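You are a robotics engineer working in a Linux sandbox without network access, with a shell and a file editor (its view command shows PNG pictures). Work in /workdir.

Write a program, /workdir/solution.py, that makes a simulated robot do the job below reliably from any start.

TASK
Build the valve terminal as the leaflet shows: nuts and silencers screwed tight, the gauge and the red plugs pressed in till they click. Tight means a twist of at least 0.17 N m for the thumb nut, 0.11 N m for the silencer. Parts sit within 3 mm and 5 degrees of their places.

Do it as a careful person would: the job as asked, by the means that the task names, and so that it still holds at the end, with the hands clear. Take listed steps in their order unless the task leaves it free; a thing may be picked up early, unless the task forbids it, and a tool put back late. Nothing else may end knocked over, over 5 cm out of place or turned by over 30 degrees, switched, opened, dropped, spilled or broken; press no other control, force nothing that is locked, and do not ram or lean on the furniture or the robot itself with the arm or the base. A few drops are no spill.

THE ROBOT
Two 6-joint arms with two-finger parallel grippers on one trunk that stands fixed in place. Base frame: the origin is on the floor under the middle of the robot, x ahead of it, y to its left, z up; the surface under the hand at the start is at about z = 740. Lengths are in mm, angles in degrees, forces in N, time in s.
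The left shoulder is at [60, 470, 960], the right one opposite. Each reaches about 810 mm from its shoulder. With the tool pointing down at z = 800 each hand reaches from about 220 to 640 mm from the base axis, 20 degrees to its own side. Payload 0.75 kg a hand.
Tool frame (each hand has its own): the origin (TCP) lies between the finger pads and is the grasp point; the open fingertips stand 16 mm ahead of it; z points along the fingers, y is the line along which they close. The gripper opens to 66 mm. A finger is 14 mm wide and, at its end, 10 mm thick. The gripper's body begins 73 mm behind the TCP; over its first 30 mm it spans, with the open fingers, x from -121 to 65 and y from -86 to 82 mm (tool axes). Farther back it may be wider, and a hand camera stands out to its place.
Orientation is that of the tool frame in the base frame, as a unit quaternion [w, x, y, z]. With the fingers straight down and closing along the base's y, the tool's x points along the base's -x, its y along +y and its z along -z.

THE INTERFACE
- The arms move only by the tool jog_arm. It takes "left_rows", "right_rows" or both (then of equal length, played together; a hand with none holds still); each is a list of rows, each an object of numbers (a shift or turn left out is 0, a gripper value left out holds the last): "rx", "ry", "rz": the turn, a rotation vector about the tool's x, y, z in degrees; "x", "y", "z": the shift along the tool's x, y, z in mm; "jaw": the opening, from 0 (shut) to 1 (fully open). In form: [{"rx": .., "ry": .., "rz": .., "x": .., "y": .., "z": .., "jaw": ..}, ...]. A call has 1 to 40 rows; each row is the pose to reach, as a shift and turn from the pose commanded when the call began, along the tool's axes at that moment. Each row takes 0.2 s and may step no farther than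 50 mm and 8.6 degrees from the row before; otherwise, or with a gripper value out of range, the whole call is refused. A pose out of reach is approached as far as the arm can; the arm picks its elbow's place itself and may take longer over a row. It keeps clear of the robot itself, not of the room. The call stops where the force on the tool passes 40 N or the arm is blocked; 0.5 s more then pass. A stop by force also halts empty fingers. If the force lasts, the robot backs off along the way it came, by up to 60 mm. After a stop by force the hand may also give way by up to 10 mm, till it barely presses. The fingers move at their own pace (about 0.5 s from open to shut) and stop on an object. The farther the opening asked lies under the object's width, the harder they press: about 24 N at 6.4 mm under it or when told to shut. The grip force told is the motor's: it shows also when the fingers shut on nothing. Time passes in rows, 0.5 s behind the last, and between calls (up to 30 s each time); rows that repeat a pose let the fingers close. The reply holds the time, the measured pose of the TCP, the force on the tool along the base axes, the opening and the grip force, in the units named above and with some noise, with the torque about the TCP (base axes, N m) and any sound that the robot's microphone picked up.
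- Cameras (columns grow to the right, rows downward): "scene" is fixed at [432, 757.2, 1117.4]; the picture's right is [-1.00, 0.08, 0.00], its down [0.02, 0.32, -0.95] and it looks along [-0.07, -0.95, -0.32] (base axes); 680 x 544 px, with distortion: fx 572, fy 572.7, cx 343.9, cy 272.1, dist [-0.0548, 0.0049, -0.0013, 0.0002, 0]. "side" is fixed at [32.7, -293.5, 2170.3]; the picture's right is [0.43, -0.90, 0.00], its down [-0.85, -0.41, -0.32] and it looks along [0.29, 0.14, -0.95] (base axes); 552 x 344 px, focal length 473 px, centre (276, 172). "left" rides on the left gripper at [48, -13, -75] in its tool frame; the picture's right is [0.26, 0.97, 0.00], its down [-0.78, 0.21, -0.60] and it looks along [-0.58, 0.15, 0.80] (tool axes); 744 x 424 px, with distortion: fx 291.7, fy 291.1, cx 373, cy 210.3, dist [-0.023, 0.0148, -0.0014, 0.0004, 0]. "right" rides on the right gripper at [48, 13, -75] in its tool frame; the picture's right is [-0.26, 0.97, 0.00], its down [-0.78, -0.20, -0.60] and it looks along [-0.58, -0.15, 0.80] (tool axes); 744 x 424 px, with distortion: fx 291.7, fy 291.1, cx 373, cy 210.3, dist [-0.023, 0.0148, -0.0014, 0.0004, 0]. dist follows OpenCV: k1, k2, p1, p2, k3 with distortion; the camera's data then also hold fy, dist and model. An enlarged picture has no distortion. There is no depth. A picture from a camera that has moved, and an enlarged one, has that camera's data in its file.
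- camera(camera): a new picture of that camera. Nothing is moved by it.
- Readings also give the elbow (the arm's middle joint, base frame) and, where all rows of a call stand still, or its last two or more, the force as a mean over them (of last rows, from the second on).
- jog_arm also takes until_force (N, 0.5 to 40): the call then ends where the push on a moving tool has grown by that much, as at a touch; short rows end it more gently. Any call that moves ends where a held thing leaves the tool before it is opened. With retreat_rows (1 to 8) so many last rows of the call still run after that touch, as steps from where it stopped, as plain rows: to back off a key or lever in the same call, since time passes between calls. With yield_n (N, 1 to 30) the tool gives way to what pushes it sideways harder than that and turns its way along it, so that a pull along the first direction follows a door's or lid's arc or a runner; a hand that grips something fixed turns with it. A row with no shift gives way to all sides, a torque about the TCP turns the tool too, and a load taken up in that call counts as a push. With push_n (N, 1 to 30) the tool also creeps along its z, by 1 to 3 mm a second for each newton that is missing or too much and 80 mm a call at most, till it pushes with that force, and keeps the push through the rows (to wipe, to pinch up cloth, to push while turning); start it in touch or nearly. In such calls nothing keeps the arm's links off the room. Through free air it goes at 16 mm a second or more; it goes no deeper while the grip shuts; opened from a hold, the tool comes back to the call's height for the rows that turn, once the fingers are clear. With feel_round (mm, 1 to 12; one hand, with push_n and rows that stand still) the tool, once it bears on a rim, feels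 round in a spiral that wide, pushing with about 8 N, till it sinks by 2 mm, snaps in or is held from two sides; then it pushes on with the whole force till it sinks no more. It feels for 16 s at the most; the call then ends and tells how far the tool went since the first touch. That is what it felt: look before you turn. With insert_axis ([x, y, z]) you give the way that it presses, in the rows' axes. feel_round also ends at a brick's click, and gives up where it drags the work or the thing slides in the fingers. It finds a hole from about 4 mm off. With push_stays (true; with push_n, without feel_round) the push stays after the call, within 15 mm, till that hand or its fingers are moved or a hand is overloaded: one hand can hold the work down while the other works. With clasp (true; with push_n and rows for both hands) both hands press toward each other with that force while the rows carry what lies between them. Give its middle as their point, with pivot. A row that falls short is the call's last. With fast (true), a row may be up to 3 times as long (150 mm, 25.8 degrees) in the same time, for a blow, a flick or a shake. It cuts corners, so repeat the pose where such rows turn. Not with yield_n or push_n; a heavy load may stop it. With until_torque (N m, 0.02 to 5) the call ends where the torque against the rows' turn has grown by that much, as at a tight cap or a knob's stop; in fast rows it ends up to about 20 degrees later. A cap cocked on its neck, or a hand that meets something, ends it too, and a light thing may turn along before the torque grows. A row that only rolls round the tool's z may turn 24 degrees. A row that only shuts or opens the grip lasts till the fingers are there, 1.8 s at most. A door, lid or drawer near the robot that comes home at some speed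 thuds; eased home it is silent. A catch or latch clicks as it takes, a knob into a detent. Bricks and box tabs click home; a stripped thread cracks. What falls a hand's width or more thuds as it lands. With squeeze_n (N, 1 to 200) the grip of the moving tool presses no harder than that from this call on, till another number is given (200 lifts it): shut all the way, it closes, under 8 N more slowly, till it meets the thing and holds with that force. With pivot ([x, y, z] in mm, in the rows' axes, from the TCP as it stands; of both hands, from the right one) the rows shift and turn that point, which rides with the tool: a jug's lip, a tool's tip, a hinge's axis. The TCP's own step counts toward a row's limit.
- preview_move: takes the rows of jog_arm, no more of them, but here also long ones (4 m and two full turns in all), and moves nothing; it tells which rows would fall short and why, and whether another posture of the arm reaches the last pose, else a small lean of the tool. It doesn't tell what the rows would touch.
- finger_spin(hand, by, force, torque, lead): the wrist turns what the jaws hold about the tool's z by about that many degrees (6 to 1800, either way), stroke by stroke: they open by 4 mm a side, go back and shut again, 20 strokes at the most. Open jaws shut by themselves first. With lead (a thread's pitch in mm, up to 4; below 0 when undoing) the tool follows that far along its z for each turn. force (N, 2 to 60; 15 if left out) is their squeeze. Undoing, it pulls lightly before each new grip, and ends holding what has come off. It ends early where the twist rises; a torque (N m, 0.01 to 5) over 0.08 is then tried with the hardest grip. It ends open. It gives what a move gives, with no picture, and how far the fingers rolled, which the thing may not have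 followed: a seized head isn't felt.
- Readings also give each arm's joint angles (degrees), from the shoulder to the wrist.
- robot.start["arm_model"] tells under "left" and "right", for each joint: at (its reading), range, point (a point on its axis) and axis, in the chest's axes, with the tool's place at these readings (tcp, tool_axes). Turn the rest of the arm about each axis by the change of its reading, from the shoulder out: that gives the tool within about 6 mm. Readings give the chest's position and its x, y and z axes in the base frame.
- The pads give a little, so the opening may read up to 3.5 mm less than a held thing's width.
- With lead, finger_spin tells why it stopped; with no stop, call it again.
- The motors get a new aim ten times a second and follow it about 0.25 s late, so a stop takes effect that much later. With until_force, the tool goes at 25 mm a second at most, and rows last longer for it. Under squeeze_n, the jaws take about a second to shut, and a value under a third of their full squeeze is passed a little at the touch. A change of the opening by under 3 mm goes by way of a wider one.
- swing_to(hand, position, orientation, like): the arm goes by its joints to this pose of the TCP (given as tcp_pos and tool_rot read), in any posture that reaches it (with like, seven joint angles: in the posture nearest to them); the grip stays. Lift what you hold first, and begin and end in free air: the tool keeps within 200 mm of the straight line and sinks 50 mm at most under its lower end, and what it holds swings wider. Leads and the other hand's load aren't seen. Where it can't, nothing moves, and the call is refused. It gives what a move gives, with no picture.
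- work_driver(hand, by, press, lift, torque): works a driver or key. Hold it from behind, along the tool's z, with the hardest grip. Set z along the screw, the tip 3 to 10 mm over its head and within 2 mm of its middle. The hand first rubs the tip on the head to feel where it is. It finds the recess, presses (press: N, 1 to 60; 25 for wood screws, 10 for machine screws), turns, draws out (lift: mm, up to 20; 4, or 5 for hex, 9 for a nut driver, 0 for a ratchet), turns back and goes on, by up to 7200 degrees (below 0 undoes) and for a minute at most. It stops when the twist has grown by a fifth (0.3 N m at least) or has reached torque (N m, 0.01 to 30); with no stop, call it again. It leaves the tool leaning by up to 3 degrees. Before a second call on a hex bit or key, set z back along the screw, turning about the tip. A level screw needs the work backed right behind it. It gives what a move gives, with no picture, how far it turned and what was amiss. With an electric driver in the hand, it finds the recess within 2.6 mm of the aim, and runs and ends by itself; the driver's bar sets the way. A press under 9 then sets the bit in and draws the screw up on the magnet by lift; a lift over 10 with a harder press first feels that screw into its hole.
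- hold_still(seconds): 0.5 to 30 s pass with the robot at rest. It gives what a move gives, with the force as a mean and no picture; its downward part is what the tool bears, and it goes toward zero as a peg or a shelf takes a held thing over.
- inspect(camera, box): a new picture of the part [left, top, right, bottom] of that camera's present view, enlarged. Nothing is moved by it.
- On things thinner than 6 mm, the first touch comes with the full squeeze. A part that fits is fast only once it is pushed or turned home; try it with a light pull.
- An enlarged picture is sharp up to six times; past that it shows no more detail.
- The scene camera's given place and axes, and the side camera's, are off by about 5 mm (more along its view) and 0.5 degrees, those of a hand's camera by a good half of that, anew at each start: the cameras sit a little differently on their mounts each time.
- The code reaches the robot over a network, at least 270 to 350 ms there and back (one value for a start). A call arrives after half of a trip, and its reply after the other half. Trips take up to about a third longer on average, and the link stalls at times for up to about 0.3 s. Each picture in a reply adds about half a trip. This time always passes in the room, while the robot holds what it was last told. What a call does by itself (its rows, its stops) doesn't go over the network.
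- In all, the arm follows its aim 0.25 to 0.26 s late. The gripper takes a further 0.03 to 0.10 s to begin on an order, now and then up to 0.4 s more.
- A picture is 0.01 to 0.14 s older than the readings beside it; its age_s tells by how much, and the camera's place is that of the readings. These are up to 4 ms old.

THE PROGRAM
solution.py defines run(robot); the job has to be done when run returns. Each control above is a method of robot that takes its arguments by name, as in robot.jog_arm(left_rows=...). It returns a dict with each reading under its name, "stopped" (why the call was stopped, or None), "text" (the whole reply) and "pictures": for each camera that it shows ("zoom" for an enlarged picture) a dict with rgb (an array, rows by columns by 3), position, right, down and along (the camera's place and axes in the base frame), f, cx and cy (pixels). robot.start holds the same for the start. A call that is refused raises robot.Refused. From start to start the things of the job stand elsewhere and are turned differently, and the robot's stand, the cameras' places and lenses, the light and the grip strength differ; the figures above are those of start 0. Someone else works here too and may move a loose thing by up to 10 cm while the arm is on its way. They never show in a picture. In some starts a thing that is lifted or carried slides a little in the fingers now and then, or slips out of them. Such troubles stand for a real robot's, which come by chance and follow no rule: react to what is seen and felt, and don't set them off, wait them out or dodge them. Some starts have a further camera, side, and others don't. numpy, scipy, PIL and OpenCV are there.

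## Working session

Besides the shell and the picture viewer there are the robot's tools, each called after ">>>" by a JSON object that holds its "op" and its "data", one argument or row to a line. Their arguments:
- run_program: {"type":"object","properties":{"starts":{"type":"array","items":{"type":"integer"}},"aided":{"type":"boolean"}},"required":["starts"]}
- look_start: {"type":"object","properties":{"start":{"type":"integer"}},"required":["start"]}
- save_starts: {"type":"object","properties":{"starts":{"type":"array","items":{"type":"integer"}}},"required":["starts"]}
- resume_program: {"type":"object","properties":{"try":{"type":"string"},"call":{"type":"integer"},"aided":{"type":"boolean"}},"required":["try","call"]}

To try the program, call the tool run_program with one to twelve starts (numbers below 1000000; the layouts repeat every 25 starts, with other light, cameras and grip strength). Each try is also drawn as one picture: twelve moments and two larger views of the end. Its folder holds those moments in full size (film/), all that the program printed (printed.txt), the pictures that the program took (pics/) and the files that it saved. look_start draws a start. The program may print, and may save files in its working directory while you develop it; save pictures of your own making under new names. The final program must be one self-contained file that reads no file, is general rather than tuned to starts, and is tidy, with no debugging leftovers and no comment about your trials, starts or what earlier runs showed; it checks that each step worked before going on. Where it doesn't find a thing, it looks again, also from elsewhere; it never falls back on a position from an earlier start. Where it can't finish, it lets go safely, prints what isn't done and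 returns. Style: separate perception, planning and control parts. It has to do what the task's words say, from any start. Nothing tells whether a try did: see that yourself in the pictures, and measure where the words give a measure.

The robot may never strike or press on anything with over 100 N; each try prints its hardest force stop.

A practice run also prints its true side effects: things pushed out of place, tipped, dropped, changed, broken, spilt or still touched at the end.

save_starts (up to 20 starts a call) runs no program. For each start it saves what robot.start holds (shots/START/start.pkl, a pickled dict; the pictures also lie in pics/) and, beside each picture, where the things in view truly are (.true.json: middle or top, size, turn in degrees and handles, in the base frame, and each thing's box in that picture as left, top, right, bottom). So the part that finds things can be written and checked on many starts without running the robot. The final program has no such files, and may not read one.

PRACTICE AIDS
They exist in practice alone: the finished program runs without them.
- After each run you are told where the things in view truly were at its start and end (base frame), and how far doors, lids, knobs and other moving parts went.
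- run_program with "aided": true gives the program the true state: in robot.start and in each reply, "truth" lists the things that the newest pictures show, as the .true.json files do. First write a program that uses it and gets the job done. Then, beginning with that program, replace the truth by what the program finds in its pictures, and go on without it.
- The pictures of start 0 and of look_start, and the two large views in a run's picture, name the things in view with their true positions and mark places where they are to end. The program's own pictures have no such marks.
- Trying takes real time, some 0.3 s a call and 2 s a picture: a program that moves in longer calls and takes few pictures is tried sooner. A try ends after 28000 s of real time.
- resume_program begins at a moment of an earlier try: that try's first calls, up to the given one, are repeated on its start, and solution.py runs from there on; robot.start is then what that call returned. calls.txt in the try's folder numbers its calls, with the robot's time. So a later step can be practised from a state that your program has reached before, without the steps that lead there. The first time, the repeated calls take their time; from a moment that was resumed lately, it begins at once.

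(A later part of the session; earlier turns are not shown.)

```bash
cd /workdir && cat src/42*.py src/44*.py src/46*.py
```

```text
# ======================================================================================
# Perception: where the hands and their cameras truly are
# ======================================================================================

def read_pose(reply, hand):
    w, x, y, z = reply[hand + "_tool_rot"]
    return pose(reply[hand + "_tcp_pos"], Rotation.from_quat([x, y, z, w]).as_matrix())


class Calibration:
    """Each joint's offset, each camera's shift on its mount and the manifold's pose, from sightings of the manifold."""

    ARM_DOUBT = (1.5, 1.5, 2.0, 4.0, 4.0, 4.0, 2.5, 2.5, 2.5, 0.3, 0.3, 0.3)
    MANIFOLD_DOUBT = (200.0, 200.0, 1.0, 0.005, 0.005, 20.0)
    AHEAD = pose((400, -60, TABLE_TOP + MANIFOLD_HEIGHT))
    MISFIT = spread(0.3, 0.3, 0.3, 0.12, 0.12, 0.1)

    def __init__(self, start):
        self.linkages = {hand: Linkage(hand, start) for hand in HANDS}
        self.nominal_mounts = {hand: inverse(read_pose(start, hand)) @ Picture(start["pictures"][hand]).frame
                               for hand in HANDS}
        self.prior = spread(*(2 * self.ARM_DOUBT + self.MANIFOLD_DOUBT))
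        self.covariance = self.prior
        self.values = np.zeros(30)
        self.sightings = []

    def offsets(self, hand):
        return self.values[12 * HANDS.index(hand):][:6]

    def mount(self, hand):
        return self.nominal_mounts[hand] @ twist_pose(self.values[12 * HANDS.index(hand) + 6:][:6])

    def tool(self, hand, joints):
        return self.linkages[hand].forward(joints + self.offsets(hand))

    def joints_for(self, hand, tools):
        return self.linkages[hand].backward(tools) - self.offsets(hand)

    def camera(self, hand, joints):
        return self.tool(hand, joints) @ self.mount(hand)

    def joints_of_picture(self, hand, picture, near):
        return self.linkages[hand].backward(picture.frame @ inverse(self.nominal_mounts[hand]), near)

    def knows(self, hand):
        return sum(sighting[0] == hand for sighting in self.sightings)

    @property
    def station(self):
        return self.AHEAD @ twist_pose(self.values[24:])

    def _predict(self, hand, joints):
        """The manifold's pose in the camera's frame, and how each value moves it in its own frame."""
        seen = inverse(self.camera(hand, joints)) @ self.station
        jacobian = np.zeros((6, 30))
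        first = 12 * HANDS.index(hand)
        twists = self.linkages[hand].twists(joints + self.offsets(hand))
        jacobian[:, first:first + 6] = -adjoint(inverse(self.station)) @ twists
        jacobian[:, first + 6:first + 12] = -adjoint(inverse(seen))
        jacobian[:, 24:] = np.eye(6)
        return seen, jacobian

    def expect(self, hand, joints):
        """The manifold's pose in the camera's frame, with its covariance."""
        seen, jacobian = self._predict(hand, joints)
        return seen, jacobian @ self.covariance @ jacobian.T + 4 * self.MISFIT

    def learn(self, hand, joints, fit):
        weight = np.linalg.inv(np.linalg.inv(fit.information + 1e-6 * np.eye(6)) + self.MISFIT)
        self.sightings.append((hand, joints, fit.frame, weight))
        for _ in range(6):
            information = np.linalg.inv(self.prior)
            pull = -information @ self.values
            for hand, joints, frame, weight in self.sightings:
                seen, jacobian = self._predict(hand, joints)
                miss = pose_twist(inverse(seen) @ frame)
                if len(self.sightings) > 8:
                    weight = weight / (1 + miss @ weight @ miss / 30)
                information += jacobian.T @ weight @ jacobian
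                pull += jacobian.T @ weight @ miss
            self.covariance = np.linalg.inv(information)
            step = self.covariance @ pull
            self.values = self.values + step
            if np.abs(step).max() < 0.2:
                break


def onto_level(picture, camera, pixels, height):
    """Where the rays through the pixels meet the level plane at that height."""
    rays = picture.rays(np.asarray(pixels, float)) @ camera[:3, :3].T
    return camera[:3, 3] + rays * ((height - camera[2, 3]) / np.minimum(rays[..., 2:], -1e-3))


def find_port_grid(picture, camera):
    """The manifold's pose in the camera's frame, from the two rows of blue ports; None when they don't show."""
    red, green, blue = np.moveaxis(picture.rgb.astype(np.float32) + 8, 2, 0)
    mask = (blue > 1.4 * red) & (blue > 1.12 * green) & (blue > 60)
    stats = cv2.connectedComponentsWithStats(mask.astype(np.uint8))[2][1:]
    whole = picture.shows(stats[:, :2], 1) & picture.shows(stats[:, :2] + stats[:, 2:4], 1)
    stats = stats[whole & (stats[:, 4] > 15) & (stats[:, 4] < 2500)]
    pixels = stats[:, :2] + (stats[:, 2:4] - 1) / 2
    top = TABLE_TOP + MANIFOLD_HEIGHT
    spots = onto_level(picture, camera, pixels, top + PORT_TOP) @ [1, 1j, 0]
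    ports = grid(PORTS, VALVE_PLACES, [PORT_TOP - 0.5])
    gaskets = grid((-12, 4, 20), VALVE_PLACES, [0])[None] + 6 * Y
    pattern = (ports - ports[0]) @ [1, 1j, 0]
    lens = np.array([[picture.f, 0, picture.centre[0]], [0, picture.f, picture.centre[1]], [0, 0, 1]])
    best, darkest = None, 0.9
    for first, last in itertools.permutations(spots, 2):
        scale = (last - first) / pattern[4]
        misses = np.abs((first + scale * pattern)[:, None] - spots)
        met = misses.min(1) < 6
        if not 0.7 < abs(scale) < 1.4 or met.sum() < 9:
            continue
        guess = inverse(camera) @ pose((first.real, first.imag, top)) @ yawed(np.angle(scale, True)) @ pose(-ports[0])
        vector, shift = cv2.solvePnPRefineLM(ports[met], pixels[misses.argmin(1)[met]], lens, None,
                                             cv2.Rodrigues(guess[:3, :3])[0], guess[:3, 3:].copy())
        frame = pose(shift[:, 0], cv2.Rodrigues(vector)[0])
        brightness = np.mean(picture.colours_at(picture.project(apply(frame, gaskets)), 1)[..., 0])
        beside = np.mean(picture.colours_at(picture.project(apply(frame, gaskets + 8 * Y)), 0.5)[..., 0])
        if brightness / beside < darkest:
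            best, darkest = frame, brightness / beside
    return best


# ======================================================================================
# Perception: what is known of the table
# ======================================================================================

@dataclass(eq=False)
class Part:
    kind: Kind
    frame: np.ndarray


class World:
    """The station, the leaflet and the loose parts.

    `seated` tells for each step whose part is in place how far above its seat it stands, and `fast` holds
    the steps whose parts have clicked in or been found tight."""

    def __init__(self, calibration):
        self.calibration = calibration
        self.leaflet = None
        self.loose = []
        self.seated = {}
        self.fast = set()

    @property
    def station(self):
        return self.calibration.station

    def fixtures(self, without=None):
        return ([Body(shape, self.station) for shape in (MANIFOLD, BENCH) if shape is not without]
                + [Body(step.kind.shape, self.station @ raised(step.seat, height))
                   for step, height in self.seated.items() if step is not without])

    def bodies(self, without=None):
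        """All that is known, save one shape, seated step or loose part."""
        return (self.fixtures(without) + ([] if self.leaflet is None else [Body(LEAFLET, self.leaflet)])
                + [Body(part.kind.shape, part.frame) for part in self.loose if part is not without])

    def wanted(self, kind):
        """How many parts of this kind should still lie about."""
        return sum(step.kind is kind and step not in self.seated for step in STEPS)

    def astray(self, step):
        """The loose parts of the step's kind that lie on its seat, though not as they should."""
        seat = apply(self.station @ step.seat, step.kind.shape.middle)
        return [part for part in self.loose if part.kind is step.kind
                and np.linalg.norm((apply(part.frame, part.kind.shape.middle) - seat)[:2]) < 13]

    def is_done(self, step):
        return step in self.seated and (step.fixing == "set" or step in self.fast)

    def neighbour(self, part):
        """The loose part that lies closest to this one's middle."""
        middle = apply(part.frame, part.kind.shape.middle)
        return min((other for other in self.loose if other is not part), default=part,
                   key=lambda other: np.linalg.norm(apply(other.frame, other.kind.shape.corners) - middle, axis=1).min())

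    def levels_under(self, eye, ray):
        """The heights of the level faces on which a thing may rest that is seen along the ray."""
        levels = []
        for solid in MANIFOLD.solids[:2] + BENCH.solids[::-1]:
            level = apply(self.station, solid.top[0])[2]
            point = apply(inverse(self.station), eye + ray * (level + 12 - eye[2]) / ray[2])[:2]
            inside = min(np.min(point - solid.top[0, :2]), np.min(solid.top[2, :2] - point))
            levels += [level] * bool(inside > -3)
            if inside > 15:
                break
        return levels

    def take_stock(self, views):
        """Finds the leaflet and all loose parts anew."""
        found = find_leaflet(views, self.station)
        self.leaflet = self.leaflet if found is None else found
        if self.leaflet is not None:
            for view in views:
                view.add(Body(LEAFLET, self.leaflet), colours_known=False)
        self.loose = [Part(kind, frame) for kind in KINDS if self.wanted(kind)
                      for frame in find_parts(views, kind, self.wanted(kind), self.levels_under)]


class Eye:
    """What the camera on one hand tells of the station, of a loose part and of the part in the hand."""

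    def __init__(self, robot, arm, world):
        self.robot, self.arm, self.world = robot, arm, world
        self.hand, self.calibration = arm.hand, world.calibration
        self.mat_colour = np.array(MAT)
        self.pictures = []

    @property
    def camera(self):
        return self.calibration.camera(self.hand, self.arm.joints)

    def _fingers(self):
        return Body(Shape(finger_solids(self.arm.opening)), self.arm.tool)

    def shoot(self, focus=None, margin=14.0):
        """Takes a picture, and an enlarged one of the body in focus."""
        wide = Picture(self.robot.camera(camera=self.hand)["pictures"][self.hand])
        self.arm.joints = self.calibration.joints_of_picture(self.hand, wide, self.arm.joints)
        if wide.mat_colour() is not None:
            self.mat_colour = wide.mat_colour()
        self.pictures = [wide]
        if focus is not None:
            shape = focus.shape
            around = shape.middle + (shape.corners - shape.middle) * (1 + margin / shape.radius)
            pixels = wide.project(apply(inverse(self.camera) @ focus.frame, around))
            size = wide.size * np.clip(np.max(np.ptp(pixels, axis=0) / wide.size), 1 / 6, 1)
            corner = np.clip((pixels.min(0) + pixels.max(0) - size) / 2, 0, wide.size - size)
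            if size[0] < 0.85 * wide.size[0]:
                box = np.r_[corner, corner + size].round().astype(int).tolist()
                self.pictures.append(Picture(self.robot.inspect(camera=self.hand, box=box)["pictures"]["zoom"]))
        for picture in self.pictures:
            picture.balance(self.mat_colour)

    def view(self):
        """A new wide picture in which to look for loose parts."""
        self.shoot()
        view = View(self.pictures[0], self.camera)
        view.add(self._fingers(), colours_known=False)
        for body in self.world.fixtures():
            view.add(body)
        return view

    def _fit(self, shape, guess, prior, others, slack, pictures=None):
        """Fits a shape to the last pictures; `guess` and `others` are given in the base frame, the fit in the camera's."""
        back = inverse(self.camera)
        others = [Body(body.shape, back @ body.frame) for body in others + [self._fingers()]]
        fit = fit_shape(pictures or self.pictures, shape, back @ guess, prior, others, back[:3, 2], slack)
        note_fit(self, shape, back @ guess, fit, others)
        return fit

    def _fit_part(self, kind, guess, doubts, axes, others, slack):
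        """The pose of a part near a guess, or None. Each doubt is tried in turn, along these axes, till one fits well."""
        into_part, best = np.kron(np.eye(2), guess[:3, :3].T @ axes), None
        for doubt in doubts:
            prior = into_part @ spread(*doubt) @ into_part.T
            fit = self._fit(kind.shape, guess, prior, others, max(slack, 2 * doubt[0]), self.pictures[::-1])
            if best is None or fit.support > best.support + 0.04:
                best = fit
            if best.support > 0.68:
                break
        if best.support < 0.45 or best.samples < 40:
            return None
        if kind is GAUGE and best.frame[:3, 2] @ unit(best.frame[:3, 3]) < -0.3:
            best.frame = best.frame @ yawed(dial_turn(self.pictures[-1], best.frame))
        return self.camera @ best.frame

    def station(self, held=()):
        """The station's pose as the last pictures show it, or None. Each sighting improves the calibration."""
        if self.calibration.knows(self.hand):
            seen, prior = self.calibration.expect(self.hand, self.arm.joints)
        else:
            seen, prior = find_port_grid(self.pictures[0], self.camera), spread(4, 4, 8, 5, 8, 2)
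            if seen is None:
                return None
        for slack in (2 * np.sqrt(prior[0, 0] + prior[1, 1]), 3):
            shift = self.camera @ seen @ inverse(self.world.station)
            others = [Body(body.shape, shift @ body.frame) for body in self.world.fixtures(without=MANIFOLD)]
            fit = self._fit(MANIFOLD, self.camera @ seen, prior, others + list(held), slack)
            seen = fit.frame
            if slack < 4 and fit.support > 0.72:
                self.calibration.learn(self.hand, self.arm.joints, fit)
                return self.camera @ fit.frame
        return None

    def loose_part(self, part):
        """Where a loose part lies, from near by; None when it is not there."""
        self.shoot(Body(part.kind.shape, part.frame))
        return self._fit_part(part.kind, part.frame, [(5, 5, 1.5, 0.4, 0.4, 5), (7, 7, 4, 5, 5, 10)], np.eye(3),
                              self.world.bodies(without=part), 10)

    def held_part(self, kind, grasp, over_station=False):
        """The tool's pose in the frame of the part that it holds, and the station's pose; either may be None."""
        body = Body(kind.shape, self.arm.tool @ inverse(grasp.tool))
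        self.shoot(body, margin=18)
        station = self.station([body]) if over_station else None
        tool = self.arm.tool
        guess = tool @ inverse(grasp.tool)
        doubts = [(1.5, 0.7, 0.7 if kind.is_round else 1.5, 0.7, 2, 2), (5, 1.5, 5, 2, 10, 6)]
        frame = self._fit_part(kind, guess, doubts, tool[:3, :3], self.world.bodies(), 3)
        if frame is None:
            return None, station
        if kind is NUT:
            # Its sides merge with the black fingers, so the picture gives its direction but not its distance.
            middle, expected = (apply(place, kind.shape.middle) for place in (frame, guess))
            ray = middle - self.camera[:3, 3]
            frame = moved(frame, ray * ((expected - middle) @ tool[:3, 2]) / (ray @ tool[:3, 2]))
        note_truth("held", kind, frame, self)
        return inverse(frame) @ tool, station

    def seated_part(self, step, height):
        """The pose of the step's part in the frame of its seat, looked for at that height; None when it isn't there."""
        body = Body(step.kind.shape, self.world.station @ raised(step.seat, height))
        self.shoot(body)
        station = self.station([] if step in self.world.seated else [body])
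        seat = (self.world.station if station is None else station) @ step.seat
        doubts = [(0.4, 0.4, 2, 1.5, 1.5, 1.5), (4, 4, 6, 8, 8, 8)]
        frame = self._fit_part(step.kind, raised(seat, height), doubts, np.eye(3), self.world.bodies(without=step), 3)
        note_truth("seat", step.kind, frame, self)
        return None if frame is None else inverse(seat) @ frame
```

```bash
cd /workdir && cat src/50*.py src/60*.py
```

```text
# ======================================================================================
# Planning: clear ways for the hands
# ======================================================================================

FINGER_POINTS = skin(FINGER_ENDS + finger_solids(0), 8)
HOUSING_POINTS = skin(HOUSING, 26)


def finger_points(opening):
    return FINGER_POINTS + np.outer(np.sign(FINGER_POINTS[:, 1]), Y) * opening / 2


class Terrain:
    """Maps of how high things stand, seen from above, with their outlines widened by three margins."""

    TIGHT, NEAR, WIDE = 1.0, 6.0, 13.0
    CORNER, SIZE = np.array([100, -900]), np.array([950, 1500])

    def __init__(self, bodies):
        pieces = [apply(body.frame, np.r_[solid.bottom, solid.top])
                  for body in bodies + [Body(DECK, np.eye(4))] for solid in body.shape.solids if not solid.painted]
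        self.maps = {margin: np.full(self.SIZE[::-1], TABLE_TOP, np.float32)
                     for margin in (self.TIGHT, self.NEAR, self.WIDE)}
        for corners in sorted(pieces, key=lambda corners: corners[:, 2].max()):
            outline = cv2.convexHull(np.round(corners[:, :2] - self.CORNER).astype(np.int32))
            for margin, heights in self.maps.items():
                cv2.fillConvexPoly(heights, outline, corners[:, 2].max())
                cv2.polylines(heights, [outline], True, corners[:, 2].max(), int(2 * margin))

    def height(self, points, margin):
        x, y = (np.clip(points[..., axis] + (0.5 - self.CORNER[axis]), 0, self.SIZE[axis] - 1).astype(int)
                for axis in (0, 1))
        return self.maps[margin][y, x]

    def gap(self, points, margin):
        """How high above the terrain the lowest point of each set stays."""
        return np.min(points[..., 2] - self.height(points, margin), axis=-1)

    def lift(self, points):
        """How far each set of points must rise to pass over all that is known, and over any part that has been moved."""
        return 24 - np.minimum(self.gap(points, self.WIDE), points[..., 2].min(-1) - TABLE_TOP - 36)

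    def crowding(self, tools, opening, give=0.0):
        """A cost for each pose of a hand that comes down from above; infinite where it would touch something."""
        costs = np.full(len(tools), np.inf)
        for first in range(0, len(tools), 2000):
            chosen = np.arange(first, min(first + 2000, len(tools)))
            chosen = chosen[self.gap(apply(tools[chosen], HOUSING_POINTS), self.WIDE) > 6 - give]
            fingers = apply(tools[chosen], finger_points(opening))
            costs[chosen] = np.where(self.gap(fingers, self.TIGHT) > -give,
                                     np.clip((2.5 - self.gap(fingers, self.NEAR)) / 6, 0, 1), np.inf)
        return costs

    def free_rolls(self, tool, opening, most):
        """The first and last of the longest run of rolls, up to `most` either way, in which the hand touches nothing."""
        rolls = span(most, 3)
        is_free = np.isfinite(self.crowding(tool @ yawed(rolls), opening))
        runs = [run[free] for run, free in zip(*(np.split(values, np.nonzero(~is_free)[0]) for values in (rolls, is_free)))]
        longest = max(runs, key=len)
        return (longest[0], longest[-1]) if len(longest) else (0.0, 0.0)


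def route(terrain, linkage, start, goal, points):
    """Poses of the tool from one set of joint angles to another, lifted so that `points` of it stay clear."""
    count = int(np.abs((goal - start) * [2, 2, 2, 1, 1, 0.7]).max() / 5) + 2
    tools = np.array([linkage.forward(joints) for joints in np.linspace(start, goal, count)])
    floor = uniform_filter1d(maximum_filter1d(tools[:, 2, 3] + terrain.lift(apply(tools, points)), 9), 7)
    return raised(tools, np.maximum(floor - tools[:, 2, 3], 0))


def view_pose(calibration, hand, target, distance, yaw, tilt):
    """A pose of the hand in which its camera sees the target above the fingers, leaned till the arm reaches it."""
    tool = hand_pose((0, 0, 0), yaw if hand == "right" else -yaw, tilt)
    tool = moved(tool, -apply(tool @ calibration.mount(hand), distance * unit(np.array([0, -0.4, 1]))))
    sideways = unit(np.cross(target - calibration.linkages[hand].shoulder, Z))
    tools = pose(target) @ turned(sideways, np.arange(0, 45, 5)) @ tool
    joints = calibration.joints_for(hand, tools)
    return tools[np.argmax((joints[:, 2] > 35) & (joints[:, 4] > 15))]


# ======================================================================================
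# Planning: grasps, and where to set a part down when no one grasp brings it to its seat
# ======================================================================================

@dataclass
class Grasp:
    """The tool's pose in a part's frame, and the part's width between the fingers."""
    tool: np.ndarray
    width: float


@dataclass
class Pick:
    """How to take a part: the hand, its pose and its opening on the way down, and how the part will sit in it."""
    hand: str
    tool: np.ndarray
    opening: float
    grasp: Grasp
    cost: float


@functools.cache
def grasps_of(kind):
    """All grasps to choose from: the tool's poses, the widths, and a cost that favours a deep hold."""
    tools, widths, costs = [], [], []
    for pinch in kind.pinches:
        closing = pose(rotation=turn_between(Y, pinch.axis))
        across = kind.is_round and pinch.axis[2] == 0
        flips = yawed(np.arange(0, 360, 15)) @ closing if across else closing @ yawed([0, 180])
        extra = np.hypot(*pinch.point[:2]) / 10 + 2 * (kind.is_round and not across)
        for overlap, cost in ((10.0, 0.0), (5.5, 0.2), (1.7, 0.7)):
            leans = turned(Y, np.arange(0, 360, 7.5)) @ pose((0, 0, overlap - FINGERTIP))
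            more = (pose(pinch.point) @ flips[:, None] @ leans).reshape(-1, 4, 4)
            tools.append(more)
            widths += [pinch.width] * len(more)
            costs += [cost + extra] * len(more)
    return np.concatenate(tools), np.array(widths), np.array(costs)


def strain(joints, tools):
    """A cost for each posture: a stretched arm and a slanting hand are less exact."""
    _, shoulder, elbow, forearm, pitch, roll = np.abs(np.moveaxis(joints, -1, 0))
    slant = np.degrees(np.arccos(np.clip(-tools[..., 2, 2], -1, 1)))
    cost = (np.maximum(75 - elbow, 0) / 30) ** 2 + (slant / 45) ** 2 + (forearm / 90) ** 2 + (roll / 330) ** 2
    cost += np.maximum(shoulder - 64, 0) ** 2 / 10
    possible = (shoulder < 69.2) & (elbow > 26) & (elbow < 155) & (forearm < 90) & (abs(pitch - 66) < 50) & (roll < 160)
    return np.where(possible, cost, np.inf)


class Plan:
    """The cheapest chain of picks and placings that brings a loose part to its step's seat.

    `places` are the poses in which the part may be let go, the seats first, and `to_go` is what it costs from there.
    Without a step, any free place will do that lies away from the part `away_from`."""

    STOP_COST = 2.5
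    SEAT_WEIGHT = 3.0
    PICK_ROOM, SEAT_ROOM = 16.0, 8.0

    def __init__(self, world, part, step, away_from=None):
        self.part, self.step, self.kind, self.away_from = part, step, part.kind, away_from
        self.calibration, self.station = world.calibration, world.station
        self.terrain = Terrain(world.bodies(without=part))
        self.grasps, self.widths, self.grasp_costs = grasps_of(self.kind)
        seats = np.zeros((0, 4, 4))
        if step is not None:
            seats = world.station @ step.seat @ yawed(np.arange(0, 360, self.kind.alike or 15))
        self.seats = len(seats)
        self.places = np.concatenate([seats, self._stops(world.station)])
        self.to_go = np.where((np.arange(len(self.places)) < self.seats) | (step is None), 0.0, np.inf)
        costs = self._place_costs(self.grasps, self.widths) + self.grasp_costs / 2
        for _ in range(4):
            self.onward = np.min(costs + self.to_go[:, None], axis=1)
            self.to_go = np.minimum(self.to_go, self.STOP_COST + np.min(costs + self.onward[:, None], axis=(0, 2)))

    def _stops(self, station):
        """Free poses on the mat, at spots that are handy for the left hand, for the right one and for both."""
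        spots = apply(station, grid(np.arange(MAT_X[0] + 45, 300, 15), np.arange(-520, MAT_Y[1] - 60, 15),
                                    [-MANIFOLD_HEIGHT]))
        room = np.concatenate([circle(radius, 0) for radius in np.arange(5, min(self.kind.shape.radius, 25) + 18, 10)])
        spots = spots[self.terrain.gap(spots[:, None] + room, Terrain.WIDE) > -2]
        if self.away_from is not None:
            spots = spots[np.linalg.norm(spots - self.away_from.frame[:3, 3], axis=1) > self.away_from.kind.shape.radius + 90]
        left, right = (np.linalg.norm((spots - linkage.shoulder)[:, :2], axis=1)
                       for linkage in self.calibration.linkages.values())
        detour = np.linalg.norm(spots - station[:3, 3], axis=1) / 4
        rests = self.kind.rests()
        frames = (yawed(np.arange(0, 360, 30))[:, None] @ rests[:1 if self.part.frame[2, 2] > 0.9 else 2]).reshape(-1, 4, 4)
        outline, stops = skin(self.kind.shape.solids, 12), []
        for awkwardness in (np.abs(left - 430) + detour, np.abs(right - 430) + detour, np.maximum(left, right)):
            taken = []
            for spot in spots[np.argsort(awkwardness)]:
                if all(np.linalg.norm(spot - other) > 55 for other in taken):
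                    points = apply(moved(frames, spot), outline)
                    on_mat = apply(inverse(station), points)[..., 0].min(1) > MAT_X[0] - 0.25 * self.kind.shape.radius
                    free = on_mat & (self.terrain.height(points, Terrain.WIDE).max(1) < spot[2] + 2)
                    stops += list(moved(frames[free], spot))
                    taken += [spot] * int(free.any())
                    if len(taken) == 2:
                        break
        return np.reshape(stops, (-1, 4, 4))

    def _costs(self, frames, grasps, openings, slant, give=0.0):
        """Costs by hand, frame and grasp of the hand being there, slanting by at most so much."""
        costs = np.full((len(HANDS), len(frames), len(grasps)), np.inf)
        upright = frames[:, 2, :3] @ grasps[:, :3, 2].T < -np.cos(np.radians(slant))
        level = np.abs(frames[:, 2, :3] @ grasps[:, :3, 1].T) < 0.13 + 0.1 * give
        for opening in np.unique(openings):
            frame, grasp = np.nonzero(upright & level & (openings == opening))
            tools = frames[frame] @ grasps[grasp]
            strains = np.array([strain(self.calibration.joints_for(hand, tools), tools) for hand in HANDS])
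            reached = np.isfinite(strains).any(0)
            strains[:, reached] += self.terrain.crowding(tools[reached], min(opening, FULL_OPENING), give)
            costs[:, frame, grasp] = strains
        return costs

    def _place_costs(self, grasps, widths, give=0.0):
        stops = self._costs(self.places[self.seats:], grasps, widths + self.PICK_ROOM, 58, give)
        if self.step is None:
            return stops
        slant = (31 if self.step.fixing == "set" else 2) + 2 * give
        seats = self._costs(self.places[:self.seats], grasps, widths + self.SEAT_ROOM, slant, give) * self.SEAT_WEIGHT
        return np.concatenate([seats, stops], axis=1)

    def _poses_when_held(self):
        """Where the part may be once the fingers have shut, each with the least opening and a cost.

        A long part that is out of reach as it lies is taken askew: the closing fingers turn it and rake it in."""
        frame, shape = self.part.frame, self.kind.shape
        yield frame, 0.0, 0.0
        if self.kind.is_round or frame[2, 2] < 0.9:
            return
        middle, outline = apply(frame, shape.middle), skin(shape.solids, 12)
        narrow = self.kind.pinches[0]
        for size, side, rake in itertools.product((0, 10, 20, 30, 40), (1, -1), (0, 1, -1)):
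            sine, cosine = np.sin(np.radians(size)), np.cos(np.radians(size))
            spare = FULL_OPENING / 2 - (narrow.width / 2 + 18 * sine) / cosine - 5
            shift = rake * spare * about(Z, side * size) @ frame[:3, :3] @ narrow.axis
            sweep = pose(middle + np.linspace(0 * Z, shift, 12)) @ yawed(np.linspace(0, side * size, 12)) @ moved(frame, -middle)
            if spare > 0 and self.terrain.gap(apply(sweep[3:], outline), Terrain.NEAR).min() > -3:
                yield sweep[-1], FULL_OPENING, 1.5 + size / 10 + abs(rake) / 2

    def pick(self, hands_now):
        """The best way to take the part, or None. `hands_now` gives the pose in which each hand is."""
        best = None
        for frame, opening, cost in self._poses_when_held():
            if best is not None and best.cost < cost + 3:
                continue
            openings = np.clip(self.widths + self.PICK_ROOM, opening, FULL_OPENING)
            costs = cost + self._costs(frame[None], self.grasps, openings, 58)[:, 0] + self.onward + self.grasp_costs / 2
            if opening:
                costs[:, self.widths != self.widths[0]] = np.inf
            tools = frame @ self.grasps
            for index, hand in enumerate(HANDS):
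                likeness = np.einsum("nij,ij->n", tools[:, :3, :3], hands_now[hand][:3, :3])
                costs[index] += 0.15 * np.sqrt(np.maximum(3 - likeness, 0))
            index, grasp = np.unravel_index(costs.argmin(), costs.shape)
            if costs[index, grasp] < (np.inf if best is None else best.cost):
                best = Pick(HANDS[index], tools[grasp], openings[grasp], Grasp(self.grasps[grasp], self.widths[grasp]),
                            costs[index, grasp])
        return best

    def place(self, hand, grasp):
        """Where to bring the part as it is held now, and whether that is its seat; None when nowhere will do."""
        costs = self._place_costs(grasp.tool[None], np.array([grasp.width]), give=1.5)[HANDS.index(hand), :, 0]
        index = np.argmin(costs + np.minimum(self.to_go, 100))
        return (self.places[index], index < self.seats) if np.isfinite(costs[index]) else (None, False)

    def anywhere(self, hand, grasp):
        """A pose low over a free spot for a part that is held in a way in which it can't be stood up."""
        tools = hand_pose(self.places[self.seats:, :3, 3])
        points = np.r_[apply(inverse(grasp.tool), skin(self.kind.shape.solids, 12)), finger_points(grasp.width)]
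        rise = -self.terrain.gap(apply(tools, points), Terrain.NEAR)
        tools = raised(tools, rise)
        costs = np.minimum(strain(self.calibration.joints_for(hand, tools), tools), 100) + rise
        return tools[costs.argmin()] @ inverse(grasp.tool)


# ======================================================================================
# Control: one arm, whose joints rest short of their aim by their friction
# ======================================================================================

class Trouble(Exception):
    """Something did not go as planned."""


def quaternion(rotation):
    x, y, z, w = Rotation.from_matrix(rotation).as_quat()
    return [float(w), float(x), float(y), float(z)]


class Arm:
    """`aim` is what the joints were last told, `joints` what they read, and `tool` is where the hand truly is.

    `way` is the direction in which each joint last moved, and `heard` gathers the sounds picked up."""

    RUN_UP = np.array([0.4, 0.7, 0.8, 0.8, 0.8, 0.8])
    STIFFNESS = np.array([1.5, 4.6, 4.0, 0.25, 0.65, 0.25])
    MOST_SHOULDER = 69.8
    REFUSED = "refused"

    def __init__(self, robot, hand, calibration):
        self.robot, self.hand, self.calibration = robot, hand, calibration
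        self.linkage = calibration.linkages[hand]
        self.heard = ""
        self._read(robot.start)
        self.aim = self.joints
        self.way = np.ones(6)

    def _read(self, reply):
        coarse = np.delete(reply[self.hand + "_joint angles"], 2)
        fine = self.linkage.backward(read_pose(reply, self.hand), coarse)
        self.joints = coarse if np.abs(fine - coarse).max() > 1 else fine
        self.opening = reply[self.hand + "_gripper_width"]
        self.is_squeezing = reply[self.hand + "_finger_force"] > 5
        self.torque = np.array(reply[self.hand + "_wrist_torque"])
        self.heard += str(reply.get("heard") or "")

    @property
    def tool(self):
        return self.calibration.tool(self.hand, self.joints)

    def joints_for(self, tools):
        return self.calibration.joints_for(self.hand, tools)

    @property
    def roll(self):
        """The wrist's reading, counted in the way that tightens a screw."""
        return self.joints[5] * self.linkage.sense[5]

    @property
    def twist(self):
        """The torque against tightening, the wrist's own friction included."""
        return -self.torque @ self.tool[:3, 2]

    def _lag(self, way, joints):
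        """How far beyond their aim joints rest that have been rising (way 1) or falling (-1), or on average (0)."""
        reach = self.linkage.reach(joints)
        rising = np.array([-0.15, 0.002 * (reach - 330), -0.08, -0.22, -0.15, -0.2])
        falling = np.array([0.17, 0.0055 * reach, 0.8, 0.18, 0.28, 0.2])
        return (rising * (1 + way) + falling * (1 - way)) / 2

    def _within_range(self, aim):
        return np.clip(aim, [-170, -100, 16, -170, 5, -172], [170, self.MOST_SHOULDER, 172, 170, 124, 172])

    def jog(self, rows, **options):
        reply = self.robot.jog_arm(**{self.hand + "_rows": rows}, **options)
        self._read(reply)
        return reply["stopped"]

    def _settle(self, stopped, aim):
        """Takes note of the aim with which a move ended; one that was stopped or fell short is a trouble."""
        self.aim = aim
        if stopped or np.abs(self.joints - aim).max() > 8:
            self.aim = self.joints
            self._swing_to(self.resting_aim(self.joints))
            raise Trouble(f"the {self.hand} arm did not get where it should ({stopped or 'it fell short'})")

    def _swing_to(self, aim):
        """Returns why the move was stopped or refused, if it was."""
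        tool = self.linkage.forward(aim)
        try:
            reply = self.robot.swing_to(hand=self.hand, position=tool[:3, 3].tolist(),
                                        orientation=quaternion(tool[:3, :3]), like=np.insert(aim, 2, 0).tolist())
        except self.robot.Refused:
            return self.REFUSED
        self._read(reply)
        self.aim = self.joints if reply["stopped"] else aim
        return reply["stopped"]

    def play(self, aims, opening=None):
        """Sends joint aims as rows, with more rows between those that lie far apart."""
        steps, last = [], self.aim
        for aim in map(self._within_range, aims):
            tools = [self.linkage.forward(joints) for joints in np.linspace(last, aim, 5)]
            change = 4 * np.max([np.abs(pose_twist(inverse(a) @ b)) for a, b in itertools.pairwise(tools)], axis=0)
            count = int(max(np.linalg.norm(change[:3]) / 44, np.linalg.norm(change[3:]) / 7.7,
                            np.abs(aim - last).max() / 8)) + 1
            steps += list(np.linspace(last, aim, count + 1)[1:])
            last = aim
        for first in range(0, len(steps), 40):
            back = inverse(self.linkage.forward(self.aim))
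            rows = [dict(zip(("x", "y", "z", "rx", "ry", "rz"), pose_twist(back @ self.linkage.forward(aim)).tolist()))
                    for aim in steps[first:first + 40]]
            if opening is not None:
                rows[0]["jaw"] = float(np.clip(opening / FULL_OPENING, 0, 1))
            self._settle(self.jog(rows), steps[first:first + 40][-1])

    def swing(self, aim):
        """Aims at these joint angles by the robot's own means, which is more exact than rows and makes the aim known."""
        aim = self._within_range(aim)
        stopped = self._swing_to(aim)
        if stopped == self.REFUSED:
            self.play([aim] * 2)
        else:
            self._settle(stopped, aim)

    def follow(self, path, opening=None):
        """Follows joint angles, each joint's aim leading it by its lag."""
        aims, turning_point = [], self.joints
        for joints in path:
            self.way = np.where((joints - turning_point) * self.way < -0.15, -self.way, self.way)
            turning_point = np.where((joints - turning_point) * self.way > 0, joints, turning_point)
            aims.append(joints - self._lag(self.way, joints))
        self.play(aims + aims[-1:], opening)

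    def go_straight(self, tool, step=9.0):
        begin = self.tool
        change = pose_twist(inverse(begin) @ tool)
        count = int(max(np.linalg.norm(change[:3]) / step, np.linalg.norm(change[3:]) / 5)) + 1
        self.follow([self.joints_for(begin @ twist_pose(change * share)) for share in np.linspace(0, 1, count + 1)[1:]])

    def travel(self, tools, goal, opening=None):
        """Goes straight up to the first pose, along them all and straight down to the goal."""
        if tools[0, 2, 3] > self.tool[2, 3] + 4:
            self.go_straight(tools[0])
        self.follow(self.joints_for(tools[1:]), opening)
        if tools[-1, 2, 3] > goal[2, 3] + 2:
            self.go_straight(goal)

    def _jacobian(self, tip):
        """How one degree of each joint shifts the tip (a point in the tool's frame) and turns the tool."""
        twists = self.linkage.twists(self.joints + self.calibration.offsets(self.hand))
        return adjoint(pose(-apply(self.tool, tip))) @ twists

    def arrive(self, tool, tip):
        """Comes to the pose with a short run-up that leaves all joints ready to go on downward.

        Waist and forearm are left ready for opposite sides, so that `steer` can go either way."""
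        goal = self.joints_for(tool)
        way = np.where(self.joints_for(raised(tool, -10)) - goal < -0.05, -1.0, 1.0)
        shifts = self._jacobian(tip)[:3]
        way[:3] = -way[3] * np.sign(shifts[:, 0] @ shifts[:, 3]), 1, 1
        self.swing(goal - way * self.RUN_UP - self._lag(-way, goal))
        self.swing(goal - self._lag(way, goal))
        self.way = way
        note("arrive", self.miss(tool, tip), self.joints - goal, self.joints - self.aim)

    def miss(self, tool, tip):
        """The shift of the tip and the turn that would bring the hand to the pose, in the base frame."""
        now = self.tool
        return np.r_[apply(tool, tip) - apply(now, tip), turn_vector(tool[:3, :3] @ now[:3, :3].T)]

    def steer(self, tool, tip, lever):
        """Steps toward a near pose without turning any joint back. An error of yaw counts as at `lever` mm."""
        weights = np.array([1, 1, 0.4, 0.5, 0.5, np.radians(max(lever, 15))])
        steps = nnls(weights[:, None] * self._jacobian(tip) * self.way, weights * self.miss(tool, tip))[0]
        self.swing(self.aim + steps * self.way)
        note("steer", self.miss(tool, tip))

    def descend(self, tool, tip, lever, to=0.0, give=3.0):
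        """Steers down till the tip is `to` mm above its place in that pose, or till something holds it back by `give`
        mm. Returns the height that is left."""
        height, held_back = -self.miss(tool, tip)[2], 0.0
        for _ in range(20):
            if height < to + 0.5 or held_back > give:
                break
            wanted = max(to, height - np.clip(0.55 * (height - to), 2.2, 12))
            self.steer(raised(tool, wanted), tip, lever)
            step, height = height - wanted, -self.miss(tool, tip)[2]
            held_back = held_back + height - wanted if height - wanted > 0.5 * step else 0.0
        return height

    def resting_aim(self, joints):
        """The aim at which the arm stays at these joint angles and presses on nothing."""
        return joints - self._lag(0, joints)

    def relax(self):
        self.swing(self.resting_aim(self.joints))

    def lean(self, force):
        """Gets the arm ready to sink, pressing down with about that force."""
        aim = self.joints - self._lag(np.eye(6)[1], self.joints)
        self.swing(aim - np.degrees(self._jacobian(np.zeros(3))[2]) / 1000 * force / self.STIFFNESS)

    def grip(self, opening):
        self.play([self.aim] * 2, opening)

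    def swivel(self, axis, angle):
        """Turns the hand about the z axis of that frame, keeping whatever push it has."""
        tools = axis @ yawed(np.linspace(0, angle, int(abs(angle) / 7) + 2)) @ inverse(axis) @ self.tool
        self.play(self.joints_for(tools) + self.aim - self.joints)

    def _rolled_aim(self, by):
        return self.aim + np.eye(6)[5] * by * self.linkage.sense[5]

    def spin(self, by, pace, until_torque=None):
        """Rolls the hand by `pace` degrees a row; returns whether the torque stopped it."""
        rows = [{"rz": float(angle)} for angle in np.linspace(0, by, int(abs(by) / pace) + 2)[1:]]
        stopped = self.jog(rows, **({"until_torque": until_torque} if until_torque else {}))
        resisted = "torque grew" in str(stopped)
        if resisted:
            self._swing_to(self.resting_aim(self.joints))
        else:
            self._settle(stopped, self._rolled_aim(by))
        return resisted

    def wrench(self, by):
        """Rolls the hand a little further, and returns the twist that it then holds."""
        self.swing(self._rolled_aim(by))
        return self.twist

    def feel_in(self, force):
        """Lets the robot feel round for a hole and push the part in; returns whether it felt the part go in."""
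        stopped = self.jog([{}] * 3, push_n=force, feel_round=4)
        self.aim = self.joints
        self.relax()
        return "sank" in str(stopped)
```

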